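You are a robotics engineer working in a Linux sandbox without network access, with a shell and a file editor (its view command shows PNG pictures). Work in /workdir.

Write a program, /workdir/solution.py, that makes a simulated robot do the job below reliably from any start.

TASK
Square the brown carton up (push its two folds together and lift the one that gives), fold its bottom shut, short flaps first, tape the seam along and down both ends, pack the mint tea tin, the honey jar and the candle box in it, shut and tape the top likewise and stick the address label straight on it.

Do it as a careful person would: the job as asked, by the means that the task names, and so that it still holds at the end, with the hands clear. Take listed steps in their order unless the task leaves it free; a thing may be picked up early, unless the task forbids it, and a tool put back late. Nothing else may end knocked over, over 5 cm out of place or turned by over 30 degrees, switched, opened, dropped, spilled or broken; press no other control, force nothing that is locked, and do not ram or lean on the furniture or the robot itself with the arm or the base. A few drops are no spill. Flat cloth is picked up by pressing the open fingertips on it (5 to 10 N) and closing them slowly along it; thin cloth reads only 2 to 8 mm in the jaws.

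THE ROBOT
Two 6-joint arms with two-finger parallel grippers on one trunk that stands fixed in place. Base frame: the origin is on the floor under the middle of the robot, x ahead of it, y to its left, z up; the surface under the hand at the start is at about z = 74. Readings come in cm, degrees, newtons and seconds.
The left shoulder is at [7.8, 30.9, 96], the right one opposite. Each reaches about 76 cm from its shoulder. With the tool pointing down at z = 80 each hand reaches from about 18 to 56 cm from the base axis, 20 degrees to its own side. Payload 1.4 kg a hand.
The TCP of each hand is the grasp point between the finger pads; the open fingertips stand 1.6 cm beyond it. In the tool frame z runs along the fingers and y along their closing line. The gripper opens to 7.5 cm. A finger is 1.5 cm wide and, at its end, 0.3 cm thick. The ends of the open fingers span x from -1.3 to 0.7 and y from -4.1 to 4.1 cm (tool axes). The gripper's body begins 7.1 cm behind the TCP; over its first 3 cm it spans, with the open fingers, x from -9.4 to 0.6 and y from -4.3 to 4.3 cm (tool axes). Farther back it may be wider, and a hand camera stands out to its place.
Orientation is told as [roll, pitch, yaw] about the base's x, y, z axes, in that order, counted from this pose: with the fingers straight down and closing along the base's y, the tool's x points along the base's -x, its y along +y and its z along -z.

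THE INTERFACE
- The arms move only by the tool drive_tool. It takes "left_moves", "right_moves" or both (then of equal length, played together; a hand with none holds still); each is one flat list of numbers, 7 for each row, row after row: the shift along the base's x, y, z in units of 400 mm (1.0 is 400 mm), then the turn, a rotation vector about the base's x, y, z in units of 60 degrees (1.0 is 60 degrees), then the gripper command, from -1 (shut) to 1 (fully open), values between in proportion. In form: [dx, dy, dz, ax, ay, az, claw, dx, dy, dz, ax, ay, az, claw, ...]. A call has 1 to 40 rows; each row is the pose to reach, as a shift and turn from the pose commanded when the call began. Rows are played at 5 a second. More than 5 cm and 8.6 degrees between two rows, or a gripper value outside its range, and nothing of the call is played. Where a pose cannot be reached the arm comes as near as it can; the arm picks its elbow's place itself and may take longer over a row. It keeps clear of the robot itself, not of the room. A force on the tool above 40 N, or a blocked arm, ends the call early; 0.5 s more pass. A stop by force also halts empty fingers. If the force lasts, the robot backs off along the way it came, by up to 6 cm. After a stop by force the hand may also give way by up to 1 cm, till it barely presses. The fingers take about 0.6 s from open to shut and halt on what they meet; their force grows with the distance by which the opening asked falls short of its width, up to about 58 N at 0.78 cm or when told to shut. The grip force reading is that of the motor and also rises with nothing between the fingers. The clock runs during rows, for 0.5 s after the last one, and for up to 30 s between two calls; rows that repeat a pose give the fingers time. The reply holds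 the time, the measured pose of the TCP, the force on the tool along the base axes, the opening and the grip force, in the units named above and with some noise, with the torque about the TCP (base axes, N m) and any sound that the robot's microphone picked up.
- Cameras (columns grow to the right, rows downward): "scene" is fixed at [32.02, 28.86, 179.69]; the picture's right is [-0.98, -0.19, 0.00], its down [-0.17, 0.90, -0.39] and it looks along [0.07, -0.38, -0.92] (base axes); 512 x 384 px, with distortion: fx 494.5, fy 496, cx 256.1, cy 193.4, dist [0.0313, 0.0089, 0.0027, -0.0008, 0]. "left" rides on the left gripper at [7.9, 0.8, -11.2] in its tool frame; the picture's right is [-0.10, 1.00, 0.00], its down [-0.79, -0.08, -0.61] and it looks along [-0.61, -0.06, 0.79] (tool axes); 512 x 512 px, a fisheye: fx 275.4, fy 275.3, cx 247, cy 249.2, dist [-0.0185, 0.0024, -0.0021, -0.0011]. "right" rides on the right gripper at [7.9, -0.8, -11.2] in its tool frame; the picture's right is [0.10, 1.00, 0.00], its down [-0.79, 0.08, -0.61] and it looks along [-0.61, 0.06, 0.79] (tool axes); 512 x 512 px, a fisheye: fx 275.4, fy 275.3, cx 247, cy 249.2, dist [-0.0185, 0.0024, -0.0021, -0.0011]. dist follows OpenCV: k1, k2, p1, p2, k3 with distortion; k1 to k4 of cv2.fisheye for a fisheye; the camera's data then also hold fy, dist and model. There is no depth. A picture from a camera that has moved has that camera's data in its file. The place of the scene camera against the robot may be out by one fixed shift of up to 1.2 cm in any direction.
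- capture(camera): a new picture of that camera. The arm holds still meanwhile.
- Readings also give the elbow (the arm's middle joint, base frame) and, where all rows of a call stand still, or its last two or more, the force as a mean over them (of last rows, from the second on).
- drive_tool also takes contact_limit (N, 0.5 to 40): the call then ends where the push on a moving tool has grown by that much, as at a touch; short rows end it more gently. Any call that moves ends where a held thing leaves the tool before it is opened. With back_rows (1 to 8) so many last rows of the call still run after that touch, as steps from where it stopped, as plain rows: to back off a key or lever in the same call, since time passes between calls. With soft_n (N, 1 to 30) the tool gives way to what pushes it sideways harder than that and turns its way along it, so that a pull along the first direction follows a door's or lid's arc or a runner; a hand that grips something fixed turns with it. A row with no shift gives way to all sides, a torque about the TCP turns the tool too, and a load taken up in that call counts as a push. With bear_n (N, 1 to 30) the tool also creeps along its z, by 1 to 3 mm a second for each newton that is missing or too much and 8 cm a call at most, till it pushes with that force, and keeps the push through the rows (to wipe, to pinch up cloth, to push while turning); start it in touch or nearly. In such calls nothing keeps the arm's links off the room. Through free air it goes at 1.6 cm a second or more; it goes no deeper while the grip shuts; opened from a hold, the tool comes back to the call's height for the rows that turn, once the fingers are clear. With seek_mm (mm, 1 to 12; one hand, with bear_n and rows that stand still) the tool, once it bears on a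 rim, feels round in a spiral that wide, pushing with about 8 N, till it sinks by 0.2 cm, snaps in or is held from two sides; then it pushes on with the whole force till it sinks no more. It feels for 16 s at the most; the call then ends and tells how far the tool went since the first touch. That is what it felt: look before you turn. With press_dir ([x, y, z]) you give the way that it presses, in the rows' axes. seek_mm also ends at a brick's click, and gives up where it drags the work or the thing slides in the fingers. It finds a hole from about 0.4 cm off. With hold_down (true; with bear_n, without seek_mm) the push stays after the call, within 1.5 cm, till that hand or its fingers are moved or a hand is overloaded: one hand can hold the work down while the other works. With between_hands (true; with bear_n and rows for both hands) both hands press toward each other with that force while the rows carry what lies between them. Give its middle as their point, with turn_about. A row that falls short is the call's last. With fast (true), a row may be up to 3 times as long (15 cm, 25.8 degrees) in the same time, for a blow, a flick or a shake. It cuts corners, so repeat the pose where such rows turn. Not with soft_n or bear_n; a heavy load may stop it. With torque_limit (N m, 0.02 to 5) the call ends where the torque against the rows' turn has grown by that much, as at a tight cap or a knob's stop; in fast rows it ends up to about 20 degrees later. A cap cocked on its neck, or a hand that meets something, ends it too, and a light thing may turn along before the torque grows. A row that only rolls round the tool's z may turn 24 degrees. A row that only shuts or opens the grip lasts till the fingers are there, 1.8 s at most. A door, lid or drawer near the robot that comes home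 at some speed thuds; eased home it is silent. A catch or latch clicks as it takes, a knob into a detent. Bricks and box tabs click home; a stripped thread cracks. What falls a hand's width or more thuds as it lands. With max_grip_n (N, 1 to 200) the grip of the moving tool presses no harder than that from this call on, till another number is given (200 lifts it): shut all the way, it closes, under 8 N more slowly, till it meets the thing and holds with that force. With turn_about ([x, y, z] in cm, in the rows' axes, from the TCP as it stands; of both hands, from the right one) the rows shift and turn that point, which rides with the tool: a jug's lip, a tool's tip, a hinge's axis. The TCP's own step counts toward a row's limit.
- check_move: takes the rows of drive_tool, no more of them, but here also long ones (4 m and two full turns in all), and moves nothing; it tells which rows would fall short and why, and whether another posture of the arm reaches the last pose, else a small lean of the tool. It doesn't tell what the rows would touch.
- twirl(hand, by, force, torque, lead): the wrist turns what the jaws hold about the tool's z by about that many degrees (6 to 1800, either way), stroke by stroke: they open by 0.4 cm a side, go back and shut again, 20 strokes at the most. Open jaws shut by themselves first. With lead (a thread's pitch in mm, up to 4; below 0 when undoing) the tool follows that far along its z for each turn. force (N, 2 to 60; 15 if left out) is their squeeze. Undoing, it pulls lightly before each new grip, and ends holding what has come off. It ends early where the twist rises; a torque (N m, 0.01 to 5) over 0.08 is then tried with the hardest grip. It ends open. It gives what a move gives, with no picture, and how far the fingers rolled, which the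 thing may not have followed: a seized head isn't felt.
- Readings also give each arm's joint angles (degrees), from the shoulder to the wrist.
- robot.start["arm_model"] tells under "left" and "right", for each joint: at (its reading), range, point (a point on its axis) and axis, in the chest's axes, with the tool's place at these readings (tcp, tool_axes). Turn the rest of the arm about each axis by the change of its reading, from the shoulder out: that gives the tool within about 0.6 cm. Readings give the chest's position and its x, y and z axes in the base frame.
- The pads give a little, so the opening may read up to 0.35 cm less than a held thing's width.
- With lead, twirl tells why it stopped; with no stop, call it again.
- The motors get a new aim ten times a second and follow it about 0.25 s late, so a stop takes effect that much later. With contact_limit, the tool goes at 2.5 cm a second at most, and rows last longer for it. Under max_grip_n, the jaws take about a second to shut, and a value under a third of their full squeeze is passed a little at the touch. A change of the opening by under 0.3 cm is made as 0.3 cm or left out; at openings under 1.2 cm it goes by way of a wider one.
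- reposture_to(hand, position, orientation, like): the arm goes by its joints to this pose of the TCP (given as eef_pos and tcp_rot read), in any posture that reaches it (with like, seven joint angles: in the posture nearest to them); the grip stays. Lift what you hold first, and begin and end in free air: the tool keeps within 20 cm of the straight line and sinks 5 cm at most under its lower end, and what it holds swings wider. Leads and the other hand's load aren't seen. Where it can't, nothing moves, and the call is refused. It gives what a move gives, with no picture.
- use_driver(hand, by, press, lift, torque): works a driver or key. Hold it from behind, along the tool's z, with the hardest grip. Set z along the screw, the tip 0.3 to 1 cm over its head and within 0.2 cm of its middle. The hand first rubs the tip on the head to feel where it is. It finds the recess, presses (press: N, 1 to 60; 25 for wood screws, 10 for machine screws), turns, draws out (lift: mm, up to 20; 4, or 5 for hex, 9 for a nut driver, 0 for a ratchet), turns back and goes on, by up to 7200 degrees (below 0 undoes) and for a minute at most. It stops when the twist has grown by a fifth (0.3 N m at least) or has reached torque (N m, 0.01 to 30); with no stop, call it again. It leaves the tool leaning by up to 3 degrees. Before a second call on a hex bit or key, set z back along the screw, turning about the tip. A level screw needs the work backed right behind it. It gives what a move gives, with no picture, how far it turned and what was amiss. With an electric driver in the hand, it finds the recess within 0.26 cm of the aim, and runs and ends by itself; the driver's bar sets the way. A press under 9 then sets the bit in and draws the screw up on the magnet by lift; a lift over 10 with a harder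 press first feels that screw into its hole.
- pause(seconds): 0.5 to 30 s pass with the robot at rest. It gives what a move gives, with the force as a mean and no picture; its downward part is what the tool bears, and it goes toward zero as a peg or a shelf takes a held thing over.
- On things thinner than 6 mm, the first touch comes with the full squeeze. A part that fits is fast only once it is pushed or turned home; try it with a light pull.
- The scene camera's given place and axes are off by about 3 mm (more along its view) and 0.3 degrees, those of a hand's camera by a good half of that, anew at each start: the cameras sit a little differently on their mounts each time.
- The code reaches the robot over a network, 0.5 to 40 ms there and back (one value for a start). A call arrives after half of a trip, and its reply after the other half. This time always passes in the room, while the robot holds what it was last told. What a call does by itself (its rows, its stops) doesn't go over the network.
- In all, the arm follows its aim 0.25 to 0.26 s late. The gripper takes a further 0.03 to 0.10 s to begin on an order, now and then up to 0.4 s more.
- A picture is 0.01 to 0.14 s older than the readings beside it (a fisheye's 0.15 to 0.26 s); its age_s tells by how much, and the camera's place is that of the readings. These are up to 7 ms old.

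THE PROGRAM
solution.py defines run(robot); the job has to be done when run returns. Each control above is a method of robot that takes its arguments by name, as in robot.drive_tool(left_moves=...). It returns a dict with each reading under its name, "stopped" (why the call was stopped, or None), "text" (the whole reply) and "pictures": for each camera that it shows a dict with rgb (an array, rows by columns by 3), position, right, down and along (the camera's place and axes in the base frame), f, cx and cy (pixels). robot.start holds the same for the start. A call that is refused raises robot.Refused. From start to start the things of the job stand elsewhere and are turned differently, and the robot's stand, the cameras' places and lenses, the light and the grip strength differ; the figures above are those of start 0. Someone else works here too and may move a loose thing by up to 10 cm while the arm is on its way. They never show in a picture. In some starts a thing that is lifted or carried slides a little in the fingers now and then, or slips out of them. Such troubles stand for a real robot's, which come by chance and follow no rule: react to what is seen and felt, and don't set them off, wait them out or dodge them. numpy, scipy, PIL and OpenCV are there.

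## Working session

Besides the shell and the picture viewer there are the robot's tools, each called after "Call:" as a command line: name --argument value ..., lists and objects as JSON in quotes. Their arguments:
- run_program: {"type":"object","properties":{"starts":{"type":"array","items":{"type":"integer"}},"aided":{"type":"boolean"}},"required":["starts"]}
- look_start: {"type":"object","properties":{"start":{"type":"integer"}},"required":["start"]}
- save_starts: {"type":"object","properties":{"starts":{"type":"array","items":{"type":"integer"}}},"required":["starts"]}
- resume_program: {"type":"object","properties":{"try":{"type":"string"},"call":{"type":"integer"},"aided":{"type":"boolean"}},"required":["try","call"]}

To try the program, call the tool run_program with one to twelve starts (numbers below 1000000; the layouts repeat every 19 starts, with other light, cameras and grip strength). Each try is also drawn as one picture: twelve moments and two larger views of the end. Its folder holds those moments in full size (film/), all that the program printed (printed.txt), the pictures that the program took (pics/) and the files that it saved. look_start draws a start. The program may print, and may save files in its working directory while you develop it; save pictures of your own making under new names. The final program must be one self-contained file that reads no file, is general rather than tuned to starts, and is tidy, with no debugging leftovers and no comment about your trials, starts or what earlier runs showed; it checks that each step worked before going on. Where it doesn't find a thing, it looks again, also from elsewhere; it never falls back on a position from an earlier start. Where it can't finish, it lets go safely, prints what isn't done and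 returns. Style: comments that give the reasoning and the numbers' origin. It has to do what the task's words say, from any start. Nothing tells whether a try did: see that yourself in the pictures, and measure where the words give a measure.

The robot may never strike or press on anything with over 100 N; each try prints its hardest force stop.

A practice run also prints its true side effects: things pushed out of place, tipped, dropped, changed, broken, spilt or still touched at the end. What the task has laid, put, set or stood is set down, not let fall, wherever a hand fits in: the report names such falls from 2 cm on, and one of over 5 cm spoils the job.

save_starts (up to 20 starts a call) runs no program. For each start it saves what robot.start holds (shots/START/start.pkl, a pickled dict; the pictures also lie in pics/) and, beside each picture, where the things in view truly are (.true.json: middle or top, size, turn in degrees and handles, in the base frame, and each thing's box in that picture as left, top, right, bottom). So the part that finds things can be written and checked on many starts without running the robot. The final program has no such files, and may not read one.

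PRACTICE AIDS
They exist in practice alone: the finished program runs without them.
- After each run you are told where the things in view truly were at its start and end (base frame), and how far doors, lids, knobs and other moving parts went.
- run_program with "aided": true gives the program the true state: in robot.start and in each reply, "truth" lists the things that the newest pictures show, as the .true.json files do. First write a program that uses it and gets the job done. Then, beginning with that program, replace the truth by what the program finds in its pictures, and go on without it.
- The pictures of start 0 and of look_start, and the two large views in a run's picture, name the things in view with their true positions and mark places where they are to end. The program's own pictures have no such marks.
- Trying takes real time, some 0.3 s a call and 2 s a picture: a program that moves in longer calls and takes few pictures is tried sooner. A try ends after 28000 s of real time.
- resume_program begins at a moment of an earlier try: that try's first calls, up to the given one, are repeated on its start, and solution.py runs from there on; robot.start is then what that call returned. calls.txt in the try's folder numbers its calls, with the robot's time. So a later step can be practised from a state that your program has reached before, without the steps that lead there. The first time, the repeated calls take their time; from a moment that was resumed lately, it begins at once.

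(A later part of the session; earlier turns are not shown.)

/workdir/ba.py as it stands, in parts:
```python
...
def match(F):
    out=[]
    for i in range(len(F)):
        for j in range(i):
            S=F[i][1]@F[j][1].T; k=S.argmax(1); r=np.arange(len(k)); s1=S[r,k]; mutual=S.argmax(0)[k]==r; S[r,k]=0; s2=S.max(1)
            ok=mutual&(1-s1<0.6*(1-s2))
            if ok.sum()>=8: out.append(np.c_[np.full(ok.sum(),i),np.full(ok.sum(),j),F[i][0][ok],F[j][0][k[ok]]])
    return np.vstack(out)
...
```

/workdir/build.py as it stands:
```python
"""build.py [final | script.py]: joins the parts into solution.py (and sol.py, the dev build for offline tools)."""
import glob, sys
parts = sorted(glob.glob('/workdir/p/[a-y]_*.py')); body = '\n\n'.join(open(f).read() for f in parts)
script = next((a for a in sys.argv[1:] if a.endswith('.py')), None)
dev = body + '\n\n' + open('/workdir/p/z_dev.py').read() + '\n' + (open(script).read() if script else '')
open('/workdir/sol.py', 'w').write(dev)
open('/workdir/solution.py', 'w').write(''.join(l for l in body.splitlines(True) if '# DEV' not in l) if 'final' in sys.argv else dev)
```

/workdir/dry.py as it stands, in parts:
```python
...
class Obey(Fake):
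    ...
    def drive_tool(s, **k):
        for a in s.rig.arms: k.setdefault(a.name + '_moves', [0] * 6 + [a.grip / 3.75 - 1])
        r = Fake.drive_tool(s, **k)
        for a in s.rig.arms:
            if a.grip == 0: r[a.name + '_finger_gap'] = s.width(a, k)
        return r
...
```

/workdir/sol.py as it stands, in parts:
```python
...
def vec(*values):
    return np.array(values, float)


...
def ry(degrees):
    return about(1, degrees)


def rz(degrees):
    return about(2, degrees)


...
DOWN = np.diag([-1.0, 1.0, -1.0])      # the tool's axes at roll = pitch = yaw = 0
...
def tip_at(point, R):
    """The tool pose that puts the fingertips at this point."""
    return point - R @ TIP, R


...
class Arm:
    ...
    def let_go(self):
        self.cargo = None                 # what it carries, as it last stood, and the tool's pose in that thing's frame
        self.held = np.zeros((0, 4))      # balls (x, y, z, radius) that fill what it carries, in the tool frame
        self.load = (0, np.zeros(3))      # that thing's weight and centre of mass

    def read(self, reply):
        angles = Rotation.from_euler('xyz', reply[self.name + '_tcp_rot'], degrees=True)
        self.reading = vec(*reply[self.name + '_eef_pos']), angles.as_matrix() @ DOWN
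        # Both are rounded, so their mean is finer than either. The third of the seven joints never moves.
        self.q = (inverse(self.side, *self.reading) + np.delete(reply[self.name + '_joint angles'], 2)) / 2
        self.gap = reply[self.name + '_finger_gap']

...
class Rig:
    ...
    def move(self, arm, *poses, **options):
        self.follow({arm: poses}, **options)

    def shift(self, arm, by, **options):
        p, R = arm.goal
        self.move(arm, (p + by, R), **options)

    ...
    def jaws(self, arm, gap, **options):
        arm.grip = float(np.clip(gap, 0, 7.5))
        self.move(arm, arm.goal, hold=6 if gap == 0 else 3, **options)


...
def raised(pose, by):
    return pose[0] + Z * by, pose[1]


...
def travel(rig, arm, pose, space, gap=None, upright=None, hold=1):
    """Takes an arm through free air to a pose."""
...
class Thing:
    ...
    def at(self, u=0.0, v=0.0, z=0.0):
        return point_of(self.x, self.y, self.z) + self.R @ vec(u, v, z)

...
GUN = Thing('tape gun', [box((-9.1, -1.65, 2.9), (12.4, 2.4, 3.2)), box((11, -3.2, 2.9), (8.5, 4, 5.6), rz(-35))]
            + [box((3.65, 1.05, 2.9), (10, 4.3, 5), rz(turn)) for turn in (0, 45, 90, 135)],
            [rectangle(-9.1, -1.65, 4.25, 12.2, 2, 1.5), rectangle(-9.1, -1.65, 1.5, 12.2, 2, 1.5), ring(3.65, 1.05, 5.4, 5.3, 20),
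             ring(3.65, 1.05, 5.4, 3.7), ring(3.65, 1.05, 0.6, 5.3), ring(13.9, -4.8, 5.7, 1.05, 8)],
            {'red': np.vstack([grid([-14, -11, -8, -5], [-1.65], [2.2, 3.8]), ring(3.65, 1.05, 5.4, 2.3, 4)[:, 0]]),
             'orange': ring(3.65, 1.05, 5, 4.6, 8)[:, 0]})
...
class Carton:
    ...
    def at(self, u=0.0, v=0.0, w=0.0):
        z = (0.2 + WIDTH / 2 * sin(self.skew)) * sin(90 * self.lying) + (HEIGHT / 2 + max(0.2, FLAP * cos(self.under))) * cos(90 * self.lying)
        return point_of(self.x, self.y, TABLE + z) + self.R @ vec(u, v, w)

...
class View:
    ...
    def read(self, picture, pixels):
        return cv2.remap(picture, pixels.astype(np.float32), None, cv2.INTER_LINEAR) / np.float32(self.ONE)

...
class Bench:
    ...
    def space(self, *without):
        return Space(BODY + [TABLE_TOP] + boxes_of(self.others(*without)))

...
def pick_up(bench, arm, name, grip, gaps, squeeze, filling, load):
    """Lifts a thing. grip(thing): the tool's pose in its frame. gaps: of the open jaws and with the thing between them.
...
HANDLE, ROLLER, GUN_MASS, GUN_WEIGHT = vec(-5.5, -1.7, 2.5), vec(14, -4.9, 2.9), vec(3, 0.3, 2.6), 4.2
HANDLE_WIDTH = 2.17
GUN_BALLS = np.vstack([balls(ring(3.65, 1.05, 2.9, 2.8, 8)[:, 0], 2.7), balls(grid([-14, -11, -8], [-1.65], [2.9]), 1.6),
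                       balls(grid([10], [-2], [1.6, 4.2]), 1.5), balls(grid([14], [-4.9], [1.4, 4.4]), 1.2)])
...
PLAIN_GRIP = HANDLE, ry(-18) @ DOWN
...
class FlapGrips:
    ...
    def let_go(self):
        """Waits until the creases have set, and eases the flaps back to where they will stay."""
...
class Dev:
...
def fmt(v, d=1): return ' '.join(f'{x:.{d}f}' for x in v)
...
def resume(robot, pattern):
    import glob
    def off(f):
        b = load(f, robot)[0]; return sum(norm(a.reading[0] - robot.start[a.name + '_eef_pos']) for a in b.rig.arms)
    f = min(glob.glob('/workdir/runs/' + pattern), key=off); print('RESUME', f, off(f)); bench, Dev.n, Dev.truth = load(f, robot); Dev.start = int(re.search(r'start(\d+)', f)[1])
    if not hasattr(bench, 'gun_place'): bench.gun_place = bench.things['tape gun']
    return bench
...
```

```bash
cd /workdir && sed -n '728,764p' runs/126_start1019/out.txt | cut -c1-330 | sed 's/rb=95 //; s/ft=-8 //; s/lt=63 //; s/Bt=4 //; s/rt=92 //; s/th=88 //'; sed -n '1238,1250p' runs/126_start1019/calls.txt
```

```text
  LOOK carton 41.4 -8.7 -30.4 skew 93 moved 0.2 -0.1 -0.5 score 0.53 err -0.0 -0.2 0.0 -0.4
[1202] l 33.8 5.7 81.0 e -0.2 0.1 -0.5 F -0 1 1 | 44.9 -1.7 79.0 y-30 t90
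[1204] l 33.8 5.7 81.0 e -0.2 0.1 -0.4 F 1 0 -3 | 44.9 -1.7 79.0 y-30 t90
[1206] l 33.7 5.7 81.0 e -0.1 0.0 -0.1 F 0 0 -4 | 44.9 -1.7 79.0 y-30 t90
[1208] r 47.9 -23.0 81.0 e 0.3 -0.0 -0.1 F -7 1 1 | 44.9 -1.7 79.0 y-30 t90
[1210] r 47.8 -23.0 81.0 e 0.1 -0.0 -0.0 F -5 1 1 | 44.9 -1.7 79.0 y-30 t90
[1212] l 35.0 2.3 81.0 e 0.4 -0.6 1.5 F -5 7 2 | r 47.1 -19.7 81.0 e -0.3 0.1 0.2 F 8 -6 -2 | 44.9 -1.8 79.0 y-29 t90
[1214] l 35.0 2.1 81.0 e 0.3 -0.8 1.6 F -7 5 2 | r 45.7 -20.7 81.0 e 0.1 0.4 0.2 F 8 -4 -3 | 44.6 -2.3 79.0 y-32 t90
[1216] l 35.2 1.8 81.0 e 0.1 -0.8 1.7 F -6 4 3 | r 44.3 -21.6 81.0 e -0.0 0.5 0.2 F 7 -5 -2 | 44.3 -3.1 79.0 y-35 t90
[1218] l 35.3 1.5 81.0 e 0.0 -0.8 1.7 F -6 5 4 | r 43.0 -22.4 81.0 e -0.1 0.4 0.2 F 6 -6 -3 | 44.0 -4.1 79.0 y-39 t90
[1220] l 35.4 1.1 81.0 e -0.0 -0.8 1.7 F -6 5 3 | r 41.6 -23.2 81.0 e -0.1 0.5 0.2 F 6 -5 -3 | 43.8 -4.9 79.0 y-43 t90
[1222] l 35.6 0.7 81.0 e 0.0 -0.7 1.7 F -5 6 4 | r 40.2 -24.0 81.0 e -0.1 0.5 0.2 F 6 -6 -3 | 43.6 -5.9 79.0 y-46 t90
[1224] l 35.8 0.3 81.0 e 0.1 -0.6 1.7 F -7 5 3 | r 38.7 -24.7 81.0 e -0.2 0.5 0.2 F 5 -5 -3 | 43.4 -6.9 79.0 y-51 t90
[1226] l 36.0 -0.3 81.0 e 0.1 -0.5 1.7 F -6 6 3 | r 37.3 -25.4 81.0 e -0.1 0.5 0.2 F 5 -5 -4 | 43.2 -7.8 79.0 y-54 t90
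[1228] l 36.0 -0.3 81.0 e 0.1 -0.5 1.7 F -5 6 3 | r 37.3 -25.4 81.0 e -0.1 0.5 0.2 F 4 -6 -3 | 43.2 -7.8 79.0 y-54 t90
[1230] l 36.0 -0.3 81.0 e 0.1 -0.5 1.7 F -5 6 2 | r 37.3 -25.4 81.0 e -0.1 0.5 0.2 F 4 -4 -3 | 43.2 -7.8 79.0 y-54 t90
[1232] l 36.0 -0.3 81.0 e 0.2 -0.4 1.7 F -3 2 2 | r 37.3 -25.4 81.0 e 0.0 0.2 0.2 F 3 -1 -2 | 43.2 -7.8 79.0 y-54 t90
[1234] l 36.6 3.2 81.0 e 0.8 -0.2 1.2 F 1 -1 -4 | r 36.7 -28.8 81.0 e 0.1 -0.0 0.2 F -3 2 1 | 43.2 -7.8 79.0 y-54 t90
[1236] l 31.5 -3.9 98.1 e -0.1 -0.1 0.1 F -3 4 -2 | 43.2 -7.8 79.0 y-54 t90
[1239] r 35.2 -27.1 96.0 e 0.1 0.1 0.2 F -1 0 -2 | 43.2 -7.8 79.0 y-54 t90
  LOOK carton 36.9 -12.6 -54.9 skew 93 moved -0.1 0.4 1.2 score 0.51 err -0.3 -0.2 0.0 -0.9
  SLIDE err -0.1 0.4 1.2 [ 22. -20.  66.  -1.] [ 0.  0. 36.  1.] 43.2 -7.8 79.0 y-54 t90
  tips right cost 64 [[-0.11, 0.33, -0.94], [-0.14, 0.1, -0.98]]
  tips left cost 0 [[0.74, -0.21, -0.64], [0.74, -0.21, -0.64]]
  tips right cost 7 [[-0.4, 0.29, -0.87], [-0.34, 0.0, -0.94]]
  tips left cost 1 [[0.65, -0.4, -0.64], [0.74, -0.21, -0.64]]
[1243] r 33.0 -15.8 89.2 e -1.0 -0.3 1.9 F -4 -3 6 gap 0.51 | Bt=10 43.2 -7.7 79.0 y-55 t90
[1245] l 31.5 -4.0 98.0 e -0.0 0.0 0.0 F 0 0 1 gap 3.97 | Bt=10 43.3 -7.6 79.0 y-55 t90 !! stopped in row 1 (right hand): the held thing left the tool; the commanded pose is now the measured one stopped in row 1 (right hand): the held thing left the tool; the commanded pose is now the measured one
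  !! RETRY stopped in row 1 (right hand): the held thing left the tool; the commanded pose is now the measured one ['fold_top', 'fold_shut', 'bend_until', 'push_flaps', 'bring', 'travel', 'play', 'drive', 'drive']
[1247] l 31.5 -4.0 98.0 e 0.0 0.0 0.0 F -1 1 -1 | Bt=10 43.3 -7.6 79.0 y-55 t90
[1248] r 33.0 -15.8 89.2 e -1.2 -0.3 2.3 F 0 -2 1 | Bt=10 43.3 -7.6 79.0 y-55 t90 !! UNREACHABLE right hand would fall short: row 1 (row 1: joint 4 at its end (1 is at the shoulder); short by 2.9 cm and 2.0 degrees; no clear posture reaches the last pose from here; it does with the tool turned by [1
[1249] r 33.0 -15.8 89.2 e -1.2 -0.3 2.3 F 0 -2 1 | Bt=10 43.3 -7.6 79.0 y-55 t90 !! UNREACHABLE right hand would fall short: row 1 (row 1: joint 4 at its end (1 is at the shoulder); short by 2.9 cm and 2.0 degrees; no clear posture reaches the last pose from here; it does with the tool turned by [1
[1251] l 27.4 45.8 103.7 e 0.1 0.0 0.1 F 2 1 4 | Bt=10 43.3 -7.6 79.0 y-55 t90
[1253] r 27.2 -44.9 103.3 e -1.8 -0.2 2.5 F 2 -2 3 | 43.3 -7.6 79.0 y-55 t90
[1255] l 37.8 -1.6 99.1 e -0.0 -0.4 -0.3 F -5 2 -3 | 43.3 -7.6 79.0 y-55 t90
[1258] r 37.1 -26.4 95.6 e -1.9 -0.3 2.3 F 0 -1 2 | 43.3 -7.6 79.0 y-55 t90
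  LOOK carton 36.9 -12.3 -54.9 skew 93 moved 0.1 0.3 -0.0 score 0.55 err -0.3 -0.1 0.0 0.1
1238 1427.0 s check_move
1239 1429.3 s drive_tool
1240 1429.5 s capture
1241 1429.8 s capture
1242 1432.6 s check_move
1243 1436.3 s drive_tool
1244 1436.6 s check_move
1245 1438.0 s drive_tool
1246 1438.2 s check_move
1247 1439.7 s drive_tool
1248 1440.0 s check_move
1249 1440.2 s check_move
1250 1440.5 s check_move
```

```bash
cd /workdir && sed -n '60,315p' p/c_plan.py
```

```text
    hand = (((-1.5, 0, 0.1), (4, gap + 2, 3)), ((-3.5, 0, -3), (8, gap + 5, 3)), ((-4.5, 0, -6.4), (10, max(9, gap + 5.7), 4)),
            ((-4.4, 0, -14), (6, 6, 10)), ((6, 0.8 * side, -12), (8, 3.5, 3.5)))
    boxes = [box(p + R @ vec(*centre), size, R) for centre, size in hand]
    boxes += [bar(joints[3], joints[4], 6.5, axes[1]), bar(joints[4], motor, 6.4, axes[1]), bar(crank, joints[3], 8, axes[1]),
              bar(joints[1], joints[2], 7.5, axes[1]), box((joints[2] + crank) / 2, (10, 10, 15), frame(crank - joints[2], axes[1]))]
    return [(centre + shift, axes, half) for centre, axes, half in boxes]


@dataclass
class Space:
    """What an arm has to keep clear of."""
    things: list
    work: list = ()        # what the fingertips are to touch: the nearer to them, the less room is asked for
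    guarded: list = ()     # the other arm as the robot believes it to stand, which its own guard goes by

    def plus(self, things=(), work=()):
        return Space([*self.things, *things], [*self.work, *work], self.guarded)

    def beside(self, arm, q=None, gap=None):
        """The same with this arm standing in it."""
        q, gap = arm.aim if q is None else q, arm.grip if gap is None else gap
        p, R = arm.pose_at(q)
        held = [box(p + R @ ball[:3], [1.8 * ball[3]] * 3, R) for ball in arm.held]
        return Space([*self.things, *link_boxes(arm.side, arm.true(q), gap, arm.shift), *held], self.work,
                     [*self.guarded, *link_boxes(arm.side, q, gap)])


def clearance(arm, q, gap, space):
    """The least distance between the arm and the things in space, for each row of q."""
    q, bare = np.atleast_2d(q), hand_balls(arm.side, gap)
    hand = np.vstack([bare, arm.held])
    centres, radii = arm_balls(arm.side, arm.true(q), hand)
    centres += arm.shift
    room = box_distance(centres, space.things) - radii
    if len(space.work):
        far = np.r_[norm(np.c_[hand[:, 0], abs(hand[:, 1]) - gap / 2, hand[:, 2]] - TIP), [30] * 13]
        near = box_distance(centres, space.work) - radii + 0.3 * (far < 3)
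        room = np.minimum(room, np.where(far < 1.5, 9, near * np.maximum(1, 10 / np.maximum(far, 1))))
    centres, radii = arm_balls(arm.side, q, bare)
    # check_move shows that the guard steps in at up to 1.5 cm from the other arm and 0.7 cm from the body.
    guard = (box_distance(centres, space.guarded) - radii).min(1) - 1.5
    body = (box_distance(centres[:, :-5], BODY + ARM_BASES) - radii[:-5]).min(1) - 0.7
    return np.minimum(room.min(1), np.minimum(guard, body))


def strain(margin, room=2.0):
    """Cost of a posture: nothing with 12 degrees to the joints' limits and 2 cm of room."""
    return np.where(margin < 1, 999 - 5 * margin, np.maximum(2 - margin / 6, 0) ** 2 + 9 * np.maximum(2 - room, 0) ** 2)


def digging(R):
    """Cost of pressing down hard: with their flat side toward the card, the thin fingertips dig into it and get caught."""
    return 300 * np.maximum(abs(R[..., 2, 1]) - 0.45, 0) ** 2


def posture_cost(arm, p, R, gap, space, wish=0, room=2.0, keep=300):
    """The cost of each pose, on top of wish. Clearance is dear, so all but the most promising are ruled out."""
    q, margin = arm.solve(p, R)
    cost = strain(margin) + wish
    best = np.argsort(cost)[:keep]
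    total = cost + 999
    total[best] = cost[best] + 9 * np.maximum(room - clearance(arm, q[best], gap, space), 0) ** 2
    if len(q) == 1: print('      m %.0f c %.1f' % (margin[0], clearance(arm, q, gap, space)[0]), end='')  # DEV
    return total


def best_hand(arms, cost, low, high, what):
    """The arm and the parameters with the least cost(arm, rows of parameters)."""
    plans = {arm: search(lambda x: cost(arm, x), low, high, 700, 4) for arm in arms}
    arm = min(plans, key=lambda arm: plans[arm][1])
    cost(arm, plans[arm][0][None]); print('  hand', what, arm.name, plans[arm][0], *['%.0f' % plan[1] for plan in plans.values()])  # DEV
    if plans[arm][1] > 150:
        raise Trouble(f'no hand can {what}')
    return arm, plans[arm][0]


def thread(arm, stages, gap=0, stiff=1.0, keep=400):
    """Picks one pose of each stage (positions, rotations, costs, space) so that all fit and the joints move little.

    Returns the poses and their total cost.
    """
    layers = []
    for positions, rotations, costs, space in stages:
        positions = np.broadcast_to(positions, (len(rotations), 3))
        q, margin = arm.solve(positions, rotations)
        costs = costs + 0 * margin
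        ok = np.flatnonzero(margin >= 1)
        if not len(ok):
            raise Trouble(f'the {arm.name} arm cannot reach {positions[0].round()}')
        # Clearance is dear, so it is reckoned for a random share of the candidates when there are very many.
        ok = ok[np.argsort(strain(margin[ok]) + costs[ok] + RANDOM.uniform(0, 2, len(ok)))[:4 * keep]]
        cost = strain(margin[ok], clearance(arm, q[ok], gap, space)) + costs[ok]
        best = np.argsort(cost)[:keep]
        ok, cost, back = ok[best], cost[best], None
        if layers:
            q0, cost0 = layers[-1][2:4]
            ways = cost0 + stiff * (dot(q[ok], q[ok])[:, None] + dot(q0, q0) - 2 * q[ok] @ q0.T) / 900
            back, cost = ways.argmin(1), cost + ways.min(1)
        layers.append((positions[ok], rotations[ok], q[ok], cost, back))
    k = layers[-1][3].argmin()
    total, poses = layers[-1][3][k], []
    for positions, rotations, _, _, back in layers[::-1]:
        poses.append((positions[k], rotations[k]))
        k = None if back is None else back[k]
    return poses[::-1], total


def blend(keys, rotations):
    """A function that interpolates the rotations given at these values of its argument."""
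    if len(keys) == 1:
        return lambda key: rotations[0]
    order = np.argsort(keys)
    slerp = Slerp(vec(*keys)[order], Rotation.from_matrix(np.array(rotations)[order]))
    return lambda key: slerp(np.clip(key, min(keys), max(keys))).as_matrix()


def plan_tips(rig, paths, keys, space_at, choices=None, gap=0, stiff=3.0):
    """Chooses how the hands stand while their fingertips follow {arm: function of a key}.

    choices: {arm: function of a key that gives the rotations to choose from}. Returns {arm: function from a key to a pose}.
    """
    chosen = {}
    for arm in list(paths) * len(paths):      # two hands take turns, each making way for the other
        other, stages = rig.other(arm), []
        for i, key in enumerate(keys):
            point, space = paths[arm](key), space_at(arm, key)
            if other in chosen:
                space = space.beside(other, other.solve(*chosen[other][i])[0], gap)
            elif other in paths:
                way = unit(unit((paths[other](key) - point) * (1, 1, 0)) + 0.7 * other.side * Y)
                space = space.plus([box((paths[other](key) + point) / 2 + 19 * way, (40, 60, 60), frame(Z, way))])
            else:
                space = space.beside(other)
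            rotations = choices[arm](key) if choices else ROTATIONS
            stages.append((point - rotations @ TIP, rotations, 0, space))
        chosen[arm], cost = thread(arm, stages, gap, stiff)
        print('  tips', arm.name, 'cost %.0f' % cost, [np.round(R[:, 2], 2).tolist() for _, R in (chosen[arm][0], chosen[arm][-1])])  # DEV

    def poses(arm):
        rotation = blend(keys, [R for _, R in chosen[arm]])
        return lambda key: tip_at(paths[arm](key), rotation(key))

    return {arm: poses(arm) for arm in paths}


def backed(pose, by):
    """The pose drawn back along the fingers."""
    return pose[0] - pose[1][..., 2] * by, pose[1]


def raised(pose, by):
    return pose[0] + Z * by, pose[1]


def joint_line(side, q0, q1, step, turn):
    """Postures on the straight line in joint space, no farther apart than this at the tool."""
    p, R = forward(side, q0 + np.linspace(0, 1, 9)[:, None] * (q1 - q0))
    longest = max(norm(np.diff(p, axis=0)).max() / step, norm(rotvec(R[1:] @ R[:-1].transpose(0, 2, 1))).max() / turn)
    count = max(1, math.ceil(8 * longest))
    return q0 + np.arange(1, count + 1)[:, None] / count * (q1 - q0)


def find_path(arm, q0, q1, gap, space, upright, room):
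    """Postures to pass on the way to q1, found by growing a tree of free lines from each end until they meet.

    upright: a direction in the tool frame that is to stay within 40 degrees of up.
    """
    ends = np.array([q0, q1])
    end_room, end_places = clearance(arm, ends, gap, space), forward(arm.side, ends)[0]
    if end_room[1] < -1:
        raise Trouble(f'there is no room for the {arm.name} arm')

    def advance(a, b):
        """The postures on the line from a to b as far as it is free, and whether that is all of it."""
        q = joint_line(arm.side, a, b, 1.5, 4)
        # Where an end lies close to something, the room asked for grows with the distance from that end.
        needed = np.minimum((end_room - 0.25 + 0.15 * norm(forward(arm.side, q)[0][:, None] - end_places)).min(1), room)
        level = np.full(len(q), True) if upright is None else (arm.pose_at(q)[1] @ upright)[:, 2] > cos(40)
        for i in range(0, len(q), 12):
            free = level[i:i + 12] & (clearance(arm, q[i:i + 12], gap, space) >= needed[i:i + 12])
            if not free.all():
                return q[:i + free.argmin()], False
        return q, True

    def grow(tree, q):
        """A tree is a list of paths from its end. Extends the path that comes nearest to q."""
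        path = min(tree, key=lambda path: norm((path[-1] - q) * (2, 2, 2, 1, 1, 0.5)))
        line, there = advance(path[-1], q)
        if there or len(line) > 1:
            tree.append(path + [line[-1 if there else -2]])
        return there

    trees = [[q0]], [[q1]]
    met = grow(trees[0], q1)
    trees[1].append([q1, q1])
    for i in range(1200):
        if met:
            break
        own, other = trees[i % 2], trees[1 - i % 2]
        p, R = arm.pose_at(own[RANDOM.integers(len(own))][-1])
        spread = RANDOM.uniform(0.5, 4)
        via, margin = arm.solve(p + spread * (RANDOM.normal(0, 2, 3) + Z * RANDOM.uniform(0, 4) - R[:, 2] * RANDOM.uniform(0, 3)),
                                turned(RANDOM.normal(0, 7 * spread, 3)) @ R)
        count = len(own)
        if margin > 2 and abs(via[4] - 90) < 80:
            grow(own, via)
        met = len(own) > count and grow(other, own[-1][-1])
    if not met:
        raise Trouble(f'no free way for the {arm.name} arm')
    rest, path = trees[0][-1][1:] + trees[1][-1][-2::-1], [q0]
    while rest:
        k = next((k for k in range(len(rest) - 1, 0, -1) if advance(path[-1], rest[k])[1]), 0)
        path, rest = path + [rest[k]], rest[k + 1:]
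    return path[1:]


def travel(rig, arm, pose, space, gap=None, upright=None, hold=1):
    """Takes an arm through free air to a pose."""
    q, margin = arm.solve(*pose)
    if margin < -1:
        raise Trouble(f'the {arm.name} arm cannot reach {pose[0].round()}')
    arm.grip, arm.trim = arm.grip if gap is None else gap, np.zeros(6)
    for room in (2, 3.5, 5):
        path = find_path(arm, arm.aim, q, max(arm.grip, arm.gap), space.beside(rig.other(arm)), upright, room)
        postures = np.vstack([joint_line(arm.side, a, b, 3.5, 7) for a, b in zip([arm.aim] + path, path)] + [q] * hold)
        try:
            return rig.play({arm: [(posture, NO_FORCE) for posture in postures]})
        except Unreachable:
            if room == 5:
                raise


def back_off(rig, arm, space, far=6):
    """Frees a hand that may be touching something, by the short straight move that gains the most room."""
    space = space.beside(rig.other(arm))
    if clearance(arm, arm.q, arm.grip, space) < 3:
        p, R = arm.pose
        ways = unit(RANDOM.normal(0, 0.7, (120, 3)) - R[:, 2] + Z / 2)
        postures = [np.clip(arm.solve(p + ways * far * share, np.tile(R, (120, 1, 1)))[0], Q_MIN + 3, Q_MAX - 3) for share in (0.15, 0.4, 0.7, 1)]
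        best = np.argmax(sum(clearance(arm, q, arm.grip, space) - 99 * (arm.margin(q) < -9) for q in postures) - 4 * ways @ R[:, 2])
        rig.play({arm: [(arm.q, NO_FORCE)] + [(q[best], NO_FORCE) for q in postures]})


def bring(rig, poses, space, gap, hold=1):
    """Takes each arm in {arm: pose} there. If the second still stands in the way of the first, it goes aside."""
    first, *others = poses
    for other in others:
        if clearance(first, first.solve(*poses[first])[0], gap, Space([]).beside(other)) < 4:
            park(rig, other, space)
    for arm, pose in poses.items():
        travel(rig, arm, pose, space, gap, hold=hold)


def park(rig, arm, space):
    """Takes an arm out to its own side, high over the table and out of the other's way."""
    travel(rig, arm, arm.pose_at(vec(-35, -10, 98, 72, 90, 0)), space, gap=0)
```

```bash
cd /workdir && cat > hd.py <<'EOF'
"""hd.py RUN...: holder's lag and carton's motion in the long-flap pushes"""
import sys, glob, re, numpy as np
for r in sys.argv[1:]:
  for d in sorted(glob.glob(f'runs/{int(r):03d}_start*')):
    segs, cur, mark = [], None, ''
    for l in open(d + '/out.txt', errors='replace'):
        if l.startswith('MARK'): mark = l.split()[1]
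        m = re.match(r'\[(\d+)\] (\w) (\S+) (\S+) (\S+) e (\S+) (\S+) (\S+) F (\S+) (\S+) (\S+) \| (\w) (\S+ \S+ \S+) e (\S+) (\S+) (\S+) F (\S+) (\S+) (\S+).* (\S+) (\S+) \S+ y(\S+) t90', l)
        if m and mark in ('candles', 'square'):
            g = m.groups(); key = (mark, g[11], g[12])
            if cur is None or cur[0] != key: cur = [key, []]; segs.append(cur)
            cur[1].append([float(v) for v in (g[0], *g[5:11], *g[13:22])])
    out = []
    for key, rows in segs:
        a = np.array(rows)
        if len(a) < 8: continue
        out.append(f"{key[0][0]}{key[1]}: slid {np.hypot(*(a[:, 7:9] - a[0, 7:9]).T).max():.1f} Fz {np.median(a[:, 12]):.0f} push {np.percentile(np.hypot(*a[:, 4:6].T), 85):.0f} mv {np.hypot(*(a[-1, 13:15] - a[0, 13:15])):.1f}/{a[-1, 15] - a[0, 15]:.0f}")
    if out: print(d[5:].replace('start', ''), ' | '.join(out))
EOF
python3 hd.py 113 117 126
cat > x1.py <<'EOF'
def dev_main(robot):
    def rows(dz, n=8, c=-1): return [v for i in range(1, n + 1) for v in (0, 0, dz * i / n / 40, 0, 0, 0, c)]
    def show(k, r): print(k, r['left_eef_pos'], r['left_force'], r['right_eef_pos'], r['right_force'], r['stopped'])
    r = robot.start
    r = robot.drive_tool(left_moves=rows(72 - r['left_eef_pos'][2], 20)); show('left presses', r)
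    r = robot.drive_tool(right_moves=rows(-30, 30), contact_limit=8); show('right stops', r)
    r = robot.drive_tool(left_moves=rows(10)); show('left up 10', r)
    r = robot.drive_tool(right_moves=rows(8)); show('right up', r)
    r = robot.drive_tool(left_moves=rows(72 - r['left_eef_pos'][2], 20)); show('left presses', r)
    r = robot.drive_tool(left_moves=rows(0, 30), right_moves=rows(-30, 30), contact_limit=8); show('both, right stops', r)
    r = robot.drive_tool(left_moves=rows(10)); show('left up 10', r)
EOF
python3 build.py x1.py
```

```text
113_38 sr: slid 0.2 Fz 11 push 10 mv 0.0/0 | cl: slid 1.6 Fz 12 push 8 mv 0.4/2 | cr: slid 0.2 Fz 13 push 9 mv 0.0/0
113_45 sl: slid 0.4 Fz -3 push 6 mv 0.4/0 | sr: slid 0.1 Fz 13 push 10 mv 0.0/0 | cl: slid 0.4 Fz 10 push 8 mv 0.0/1 | cr: slid 0.1 Fz 12 push 8 mv 0.1/0
113_47 sl: slid 0.4 Fz 1 push 6 mv 0.1/0 | sr: slid 0.1 Fz 14 push 11 mv 0.0/0 | cr: slid 0.3 Fz 13 push 8 mv 0.0/0
117_40 sl: slid 0.6 Fz 3 push 5 mv 0.4/0 | sr: slid 0.1 Fz 12 push 10 mv 0.1/0 | cl: slid 2.8 Fz 9 push 8 mv 1.8/8 | cr: slid 0.3 Fz 12 push 8 mv 0.0/0
117_41 sl: slid 0.4 Fz -3 push 7 mv 0.4/0 | sr: slid 0.4 Fz 12 push 10 mv 0.4/0 | cl: slid 2.2 Fz 9 push 6 mv 1.2/4 | cr: slid 0.1 Fz 14 push 9 mv 0.0/0
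117_42 sl: slid 0.3 Fz 0 push 6 mv 0.5/1 | sr: slid 0.1 Fz 14 push 9 mv 0.1/0 | cl: slid 3.1 Fz 12 push 6 mv 0.0/0 | cr: slid 0.2 Fz 14 push 9 mv 0.0/0
117_44 sl: slid 0.3 Fz -2 push 6 mv 0.5/0 | sr: slid 0.2 Fz 12 push 9 mv 0.1/0 | cr: slid 0.2 Fz 15 push 10 mv 0.2/0
117_51 sl: slid 0.4 Fz -2 push 6 mv 0.4/-1 | sr: slid 0.2 Fz 13 push 10 mv 0.1/0 | cl: slid 1.3 Fz 11 push 7 mv 0.0/0 | cr: slid 0.1 Fz 11 push 9 mv 0.0/1
117_52 sl: slid 0.2 Fz -4 push 6 mv 0.1/0 | sr: slid 0.2 Fz 13 push 10 mv 0.1/0 | cl: slid 0.5 Fz 12 push 6 mv 0.0/0 | cr: slid 0.1 Fz 11 push 11 mv 0.0/0
117_58 sl: slid 0.4 Fz -3 push 7 mv 0.2/-1 | sr: slid 0.3 Fz 13 push 10 mv 0.2/0 | cl: slid 2.9 Fz 10 push 6 mv 1.6/6 | cr: slid 0.1 Fz 14 push 9 mv 0.0/0
117_64 sr: slid 0.1 Fz 12 push 11 mv 0.0/0 | cl: slid 0.4 Fz 10 push 9 mv 0.0/0 | cr: slid 0.1 Fz 11 push 8 mv 0.0/0
126_1003 sl: slid 0.5 Fz -2 push 6 mv 0.6/0 | sr: slid 0.2 Fz 13 push 10 mv 0.1/0 | cl: slid 0.6 Fz 12 push 7 mv 0.0/0 | cr: slid 0.1 Fz 11 push 8 mv 0.0/0
126_1004 sl: slid 0.2 Fz -3 push 6 mv 0.4/0 | sr: slid 0.2 Fz 12 push 9 mv 0.0/0 | cl: slid 0.4 Fz 12 push 8 mv 0.0/0 | cr: slid 0.1 Fz 8 push 8 mv 0.0/0
126_1012 sl: slid 0.5 Fz 1 push 7 mv 1.2/1 | sr: slid 0.4 Fz 12 push 9 mv 0.4/0 | cl: slid 0.1 Fz 14 push 8 mv 0.0/0 | cr: slid 0.1 Fz 11 push 8 mv 0.0/0
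126_1014 sl: slid 0.3 Fz -2 push 6 mv 0.1/0 | sr: slid 0.1 Fz 11 push 10 mv 0.1/0 | cl: slid 2.7 Fz 9 push 7 mv 1.0/5 | cr: slid 0.3 Fz 10 push 8 mv 0.0/0
126_1016 sl: slid 0.5 Fz -2 push 7 mv 0.2/0 | sr: slid 0.1 Fz 13 push 11 mv 0.1/0 | cl: slid 2.4 Fz 10 push 6 mv 0.2/0 | cr: slid 0.1 Fz 18 push 9 mv 0.0/1
126_1017 sl: slid 0.3 Fz 0 push 7 mv 0.3/1 | sr: slid 0.7 Fz 13 push 10 mv 0.8/-1 | cl: slid 2.7 Fz 10 push 6 mv 1.0/4 | cr: slid 0.3 Fz 17 push 10 mv 0.0/0
126_1019 sr: slid 0.2 Fz 11 push 10 mv 0.1/0 | cl: slid 2.5 Fz 12 push 7 mv 7.3/29 | cr: slid 0.4 Fz 5 push 10 mv 1.1/2 | cl: slid 0.4 Fz 9 push 7 mv 0.0/0 | cr: slid 0.1 Fz 9 push 9 mv 0.0/0
```

Call:
run_program --starts '[0]' --aided true

```text
start 0: the program ran to its end; ended at 31 s after 7 calls; force stops 0; side effects: parcel back bottom is still touched; picture: runs/127_start0/film.png
truly, at the start (base frame, cm): brown carton middle [40.9, -18.6, 74.2], turned -93.0 degrees; mint tea tin middle [34.6, 16.5, 78.0], turned -92.0 degrees; brown carton inside top [36.7, -18.4, 81.8], turned -93.0 degrees; honey jar middle [34.4, 9.1, 77.8], turned -92.0 degrees; candle box middle [34.1, 1.7, 77.1], turned -2.0 degrees; address label middle [53.9, 17.1, 81.5], turned -107.0 degrees; brown carton back bottom flap middle [31.4, -33.1, 75.1], turned to 0.0 degrees (shut 90.0, open 0.0); brown carton front bottom flap middle [32.3, -18.1, 74.2], turned to 0.0 degrees (shut 90.0, open 0.0); brown carton left bottom flap middle [32.9, -14.7, 74.8], turned to 0.0 degrees (shut 90.0, open 0.0); brown carton back wall middle [40.0, -33.6, 75.1], turned to 178.0 degrees (shut 90.0, open 0.0); brown carton left wall middle [41.1, -15.1, 74.8], turned to 2.0 degrees (shut 90.0, open 0.0); brown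 carton back top flap middle [48.7, -34.1, 75.1], turned to 0.0 degrees (shut 90.0, open 0.0); brown carton front top flap middle [49.5, -19.1, 74.2], turned to 0.0 degrees (shut 90.0, open 0.0); brown carton left top flap middle [49.3, -15.6, 74.8], turned to 0.0 degrees (shut 90.0, open 0.0); red tape gun middle [44.3, -52.2, 76.9], turned -7.0 degrees; gift tray middle [34.4, 9.1, 74.7], turned -92.0 degrees
truly, at the end (base frame, cm): brown carton middle [40.9, -18.6, 74.2], turned -93.0 degrees; mint tea tin middle [34.6, 16.5, 78.0], turned -92.0 degrees; brown carton inside top [36.7, -18.4, 81.8], turned -93.0 degrees; honey jar middle [34.4, 9.1, 77.8], turned -92.0 degrees; candle box middle [34.1, 1.7, 77.1], turned -2.0 degrees; address label middle [53.9, 17.1, 81.5], turned -107.0 degrees; brown carton front bottom flap middle [32.3, -18.1, 74.2], turned to 0.0 degrees (shut 90.0, open 0.0); brown carton back bottom flap middle [31.4, -33.1, 75.1], turned to 0.5 degrees (shut 90.0, open 0.0); brown carton left bottom flap middle [32.9, -14.7, 74.8], turned to 0.0 degrees (shut 90.0, open 0.0); brown carton back wall middle [40.0, -33.6, 75.1], turned to 178.0 degrees (shut 90.0, open 0.0); brown carton left wall middle [41.1, -15.1, 74.8], turned to 2.0 degrees (shut 90.0, open 0.0); brown carton front top flap middle [49.5, -19.1, 74.2], turned to 0.0 degrees (shut 90.0, open 0.0); brown carton left top flap middle [49.3, -15.6, 74.8], turned to 0.0 degrees (shut 90.0, open 0.0); brown carton back top flap middle [48.7, -34.1, 75.1], turned to 0.0 degrees (shut 90.0, open 0.0); red tape gun middle [44.3, -52.2, 76.9], turned -7.0 degrees; gift tray middle [34.4, 9.1, 74.7], turned -92.0 degrees
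truly, parts that move: brown carton back bottom flap turns from 90 (shut) to 0 (open) degrees: 0 at the start, 0 to 0.5 on the way, 0.5 at the end; brown carton front bottom flap turns from 90 (shut) to 0 (open) degrees: 0 at the start, 0 to 0 on the way, 0 at the end; brown carton left bottom flap turns from 90 (shut) to 0 (open) degrees: 0 at the start, 0 to 0 on the way, 0 at the end; brown carton back wall turns from 90 (shut) to 0 (open) degrees: 178 at the start, 178 to 178 on the way, 178 at the end; brown carton left wall turns from 90 (shut) to 0 (open) degrees: 2 at the start, 2 to 2 on the way, 2 at the end; brown carton back top flap turns from 90 (shut) to 0 (open) degrees: 0 at the start, 0 to 0 on the way, 0 at the end; brown carton front top flap turns from 90 (shut) to 0 (open) degrees: 0 at the start, 0 to 0 on the way, 0 at the end; brown carton left top flap turns from 90 (shut) to 0 (open) degrees: 0 at the start, 0 to 0 on the way, 0 at the end
wall 23 cpu 0
```

```bash
cd /workdir && cat runs/127_start0/out.txt | cut -c1-260
```

```text
left presses [28.13, 43.43, 72.59] [-0.4, 1.1, 1.1] [33.92, -24.47, 100.4] [-0.3, 0.2, 0.3] None
right stops [28.29, 43.52, 72.56] [0.2, 0.0, -1.3] [34.23, -24.33, 76.83] [-0.3, 0.1, 2.5] stopped in row 26 (right hand): the force on the tool changed by as much as was asked; the commanded pose now lies on the row's line, as far along as the tool got
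left up 10 [28.09, 43.37, 81.78] [0.5, 0.2, -3.1] [34.23, -24.33, 76.83] [-1.3, 0.7, 2.6] None
right up [27.83, 43.25, 81.84] [0.7, 0.0, -2.6] [33.84, -24.41, 83.93] [0.7, 0.7, -3.0] None
left presses [28.66, 43.7, 73.23] [-0.3, 0.9, 3.3] [33.62, -24.44, 83.98] [0.5, 0.2, -2.6] None
both, right stops [28.73, 43.75, 73.22] [0.5, 0.3, -0.5] [34.49, -24.28, 76.82] [0.1, 1.1, 2.6] stopped in row 10 (right hand): the force on the tool changed by as much as was asked; the commanded pose now lies on the row's line, as far along as the tool got
left up 10 [28.51, 43.63, 82.47] [0.0, 0.0, -2.1] [34.49, -24.28, 76.82] [0.7, 0.7, 2.4] None
```

```bash
cd /workdir && cat > x1.py <<'EOF'
def dev_main(robot):
    bench = resume(robot, '126_start1004/state_survey.pkl'); rig, left, right = bench.rig, bench.left, bench.right
    def show(k): r = Dev.last; print(k, 'left lag', fmt(left.lag), r['left_force'], 'right lag', fmt(right.lag), r['right_force'])
    spot = tip_at(vec(38, 29, 74), rz(0) @ ry(-15) @ DOWN)
    travel(rig, left, raised(spot, 12), bench.space(), 0); show('above')
    rig.move(left, spot, (*spot, -5 * Z), hold=3); show('presses')
    try: pick_up(bench, right, GUN.name, lambda _: PLAIN_GRIP, (6, HANDLE_WIDTH + 0.1), 2, GUN_BALLS, (0, GUN_MASS)); rig.shift(right, 10 * Z)
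    except Trouble as e: print('!!', e)
    right.let_go(); show('after stop')
    rig.move(left, raised(spot, 12), hold=3); show('left up')
    rig.jaws(right, 6); rig.shift(right, 6 * Z, hold=3); show('right up')
    for arm in rig.arms:
        p, R = arm.command; arm.command = (p + (1, -1, 2), rz(5) @ R)
        rig.shift(arm, 2 * Z, hold=3); show('out of step')
        p, R = arm.command
        r = robot.reposture_to(hand=arm.name, position=p.tolist(), orientation=Rotation.from_matrix(R @ DOWN).as_euler('xyz', degrees=True).tolist(), like=np.insert(arm.q, 2, 0).tolist())
        Dev.last = r; print(r['text'][:50], r['clock'], [l for l in r['text'].split('\n') if not l.startswith(('left', 'right', 'chest'))])
        for a in rig.arms: a.read(r)
        show('repostured')
        rig.shift(arm, 2 * Z, hold=3); show('up'); rig.shift(arm, -2 * Z, hold=3); show('down'); print(arm.q - arm.aim)
EOF
python3 build.py x1.py
```

```text
(no output)
```

Call:
resume_program --try "126_start1004" --call 121 --aided true

```text
start 1004: the program ran to its end; ended at 171 s after 40 calls; force stops 0; side effects: none; picture: runs/128_start1004/film.png
truly, at the start (base frame, cm): brown carton middle [32.5, -11.0, 74.2], turned -90.0 degrees; mint tea tin middle [26.5, 24.4, 78.0], turned -90.0 degrees; brown carton inside top [28.3, -11.0, 81.8], turned -90.0 degrees; honey jar middle [26.5, 17.0, 77.8], turned -90.0 degrees; candle box middle [26.5, 9.6, 77.1], turned 0.0 degrees; address label middle [44.4, 17.0, 81.5], turned -90.0 degrees; gift tray middle [26.5, 17.0, 74.7], turned -90.0 degrees; label feeder middle [47.0, 17.0, 77.7], turned -90.0 degrees; brown carton left bottom flap middle [24.3, -7.5, 74.8], turned to 0.0 degrees (shut 90.0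, open 0.0); brown carton left wall middle [32.5, -7.5, 74.8], turned to 2.0 degrees (shut 90.0, open 0.0); brown carton front bottom flap middle [23.9, -11.0, 74.2], turned to 0.0 degrees (shut 90.0, open 0.0); brown carton left top flap middle [40.8, -7.5, 74.8], turned to 0.0 degrees (shut 90.0, open 0.0); brown carton front top flap middle [41.2, -11.0, 74.2], turned to 0.0 degrees (shut 90.0, open 0.0); brown carton back bottom flap middle [23.9, -26.0, 75.1], turned to 0.0 degrees (shut 90.0, open 0.0); brown carton back wall middle [32.6, -26.0, 75.1], turned to 178.0 degrees (shut 90.0, open 0.0); brown carton right bottom flap middle [24.3, -29.5, 74.4], turned to -0.0 degrees (shut 90.0, open 0.0)
truly, at the end (base frame, cm): brown carton middle [32.5, -11.0, 74.2], turned -90.0 degrees; mint tea tin middle [26.5, 24.4, 78.0], turned -90.0 degrees; brown carton inside top [28.3, -11.0, 81.8], turned -90.0 degrees; honey jar middle [26.5, 17.0, 77.8], turned -90.0 degrees; candle box middle [26.5, 9.6, 77.1], turned 0.0 degrees; address label middle [44.4, 17.0, 81.5], turned -90.0 degrees; red tape gun middle [35.6, -50.1, 76.9], turned 0.0 degrees; label feeder middle [47.0, 17.0, 77.7], turned -90.0 degrees; gift tray middle [26.5, 17.0, 74.7], turned -90.0 degrees; brown carton right wall middle [32.6, -29.5, 74.4], turned to 2.0 degrees (shut 90.0, open 0.0); brown carton right bottom flap middle [24.3, -29.5, 74.4], turned to -0.0 degrees (shut 90.0, open 0.0); brown carton right top flap middle [40.8, -29.5, 74.4], turned to -0.0 degrees (shut 90.0, open 0.0); brown carton back wall middle [32.6, -26.0, 75.1], turned to 178.0 degrees (shut 90.0, open 0.0); brown carton back bottom flap middle [23.9, -26.0, 75.1], turned to 0.0 degrees (shut 90.0, open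 0.0); brown carton back top flap middle [41.2, -26.0, 75.1], turned to 0.0 degrees (shut 90.0, open 0.0); yellow t-shirt middle [51.7, -73.6, 76.3], its own corners (two of the hem, then the upper outer ends) [[53.7, -82.5, 74.2], [59.6, -75.5, 75.5], [60.5, -68.1, 75.1], [41.6, -77.1, 74.1]], the middle of its top edge [55.0, -62.9, 75.4], 24% lying open
truly, parts that move: brown carton left bottom flap turns from 90 (shut) to 0 (open) degrees: 0 at the start, 0 to 0 on the way, 0 at the end; brown carton left wall turns from 90 (shut) to 0 (open) degrees: 2 at the start, 2 to 2 on the way, 2 at the end; brown carton front bottom flap turns from 90 (shut) to 0 (open) degrees: 0 at the start, 0 to 0 on the way, 0 at the end; brown carton left top flap turns from 90 (shut) to 0 (open) degrees: 0 at the start, 0 to 0 on the way, 0 at the end; brown carton front top flap turns from 90 (shut) to 0 (open) degrees: 0 at the start, 0 to 0 on the way, 0 at the end; brown carton back bottom flap turns from 90 (shut) to 0 (open) degrees: 0 at the start, 0 to 0 on the way, 0 at the end; brown carton back wall turns from 90 (shut) to 0 (open) degrees: 178 at the start, 178 to 178 on the way, 178 at the end; brown carton right bottom flap turns from 90 (shut) to 0 (open) degrees: -0 at the start, -0 to -0 on the way, -0 at the end
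wall 29 cpu 1
```

```bash
cd /workdir && grep -av "^\[" runs/128_start1004/out.txt | cut -c1-260; tail -22 runs/128_start1004/calls.txt | grep -B1 repos
```

```text
RESUME /workdir/runs/126_start1004/state_survey.pkl 0.039999999999994415
above left lag -0.3 -0.0 -0.2 [0.6, 0.7, 2.1] right lag -0.1 -0.1 -0.1 [2.6, -2.4, 2.1]
presses left lag -0.5 -0.1 0.0 [0.2, 1.0, 11.6] right lag -0.1 -0.1 -0.1 [2.4, -2.0, 4.2]
  LOOK tape gun 35.3 -50.1 0.3  moved -0.1 -0.3 -0.6 score 0.73 err 0.1 -0.1 0.0 0.3
!! the fingers missed the tape gun
after stop left lag -0.5 -0.1 0.0 [-0.9, -0.1, 13.0] right lag 0.2 -0.3 0.1 [-0.8, -0.4, 1.8]
left up left lag 0.1 -0.1 -0.1 [-0.5, 0.0, -2.6] right lag 0.2 -0.2 0.1 [0.5, 0.1, 1.9]
right up left lag 0.0 -0.1 -0.1 [0.3, 0.8, -2.5] right lag 0.4 -0.4 0.4 [0.3, 0.6, -2.9]
out of step left lag -0.4 0.8 -1.6 [2.0, 0.3, -0.8] right lag 0.4 -0.4 0.4 [0.0, -0.9, -3.3]
clock: 162.5
left_eef_pos: [38.42, 29.08, 90.37]
l 162.5 ['clock: 162.5']
repostured left lag 0.7 -0.0 0.5 [-1.0, 0.1, -2.4] right lag 0.4 -0.4 0.4 [0.3, 0.3, -2.0]
up left lag 0.1 0.0 0.1 [0.3, 1.3, -3.0] right lag 0.4 -0.4 0.4 [-0.1, -1.1, -2.1]
down left lag -0.3 0.0 -0.1 [-1.0, 0.7, 1.4] right lag 0.4 -0.4 0.4 [0.8, -0.1, -3.3]
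out of step left lag -0.2 0.0 -0.1 [-0.9, 1.6, 2.1] right lag -0.4 0.2 -1.2 [2.5, -1.3, -0.9]
clock: 168.1
left_eef_pos: [37.53, 29.09, 89.71]
l 168.1 ['clock: 168.1']
repostured left lag -0.2 0.0 -0.1 [-1.1, 1.5, 1.0] right lag 0.7 -1.0 0.8 [0.9, 0.9, -1.6]
up left lag -0.2 0.0 -0.1 [-1.3, 0.4, 1.4] right lag 0.3 -0.6 0.5 [1.2, -0.2, -2.2]
down left lag -0.2 0.0 -0.1 [-1.6, 0.5, 1.6] right lag 0.1 -0.4 0.2 [-0.2, -0.6, 2.9]
149 161.7 s drive_tool
150 162.5 s reposture_to
--
156 167.2 s drive_tool
157 168.1 s reposture_to
```

```bash
cd /workdir && cat > x1.py <<'EOF'
def dev_main(robot):
    bench = resume(robot, '126_start1004/state_survey.pkl'); rig, left, right = bench.rig, bench.left, bench.right
    def show(k): r = Dev.last; print(k, 'left lag', fmt(left.lag), r['left_force'], 'right lag', fmt(right.lag), r['right_force'])
    spot = tip_at(vec(38, 29, 74), rz(0) @ ry(-15) @ DOWN)
    travel(rig, left, raised(spot, 12), bench.space(), 0); show('above')
    rig.move(left, spot, (*spot, -5 * Z), hold=3); show('presses')
    gun = bench.things[GUN.name]; g, G = PLAIN_GRIP; pose = gun.at(*g), gun.R @ G
    travel(rig, right, raised(pose, 8), bench.space(), 5); rig.move(right, raised(pose, 1.2))
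    try:
        rig.jaws(right, 0, max_grip_n=9); rig.jaws(right, 0, max_grip_n=1.5); rig.jaws(right, 0); print('gap', right.gap); rig.shift(right, 14 * Z)
    except Trouble as e: print('!!', e)
    show('after stop')
    rig.move(left, raised(spot, 12), hold=3); show('left up')
    rig.jaws(right, 6); rig.shift(right, 6 * Z, hold=3); show('right up')
    p, R = left.command
    robot.reposture_to(hand='left', position=p.tolist(), orientation=Rotation.from_matrix(R @ DOWN).as_euler('xyz', degrees=True).tolist(), like=np.insert(left.q, 2, 0).tolist())
    rig.move(left, spot, (*spot, -5 * Z), hold=3); show('presses')
    s2 = tip_at(vec(33, -41, 74), ry(-3) @ DOWN)
    travel(rig, right, raised(s2, 8), bench.space(), 0)
    try: rig.move(right, s2, *[(*s2, -f * Z) for f in range(0, 50, 2)], hold=3)
    except Trouble as e: print('!!', e)
    show('after stop')
    rig.move(left, raised(spot, 12), hold=3); show('left up')
    rig.move(right, raised(s2, 12), hold=3); show('right up')
EOF
python3 build.py x1.py
```

```text
(no output)
```

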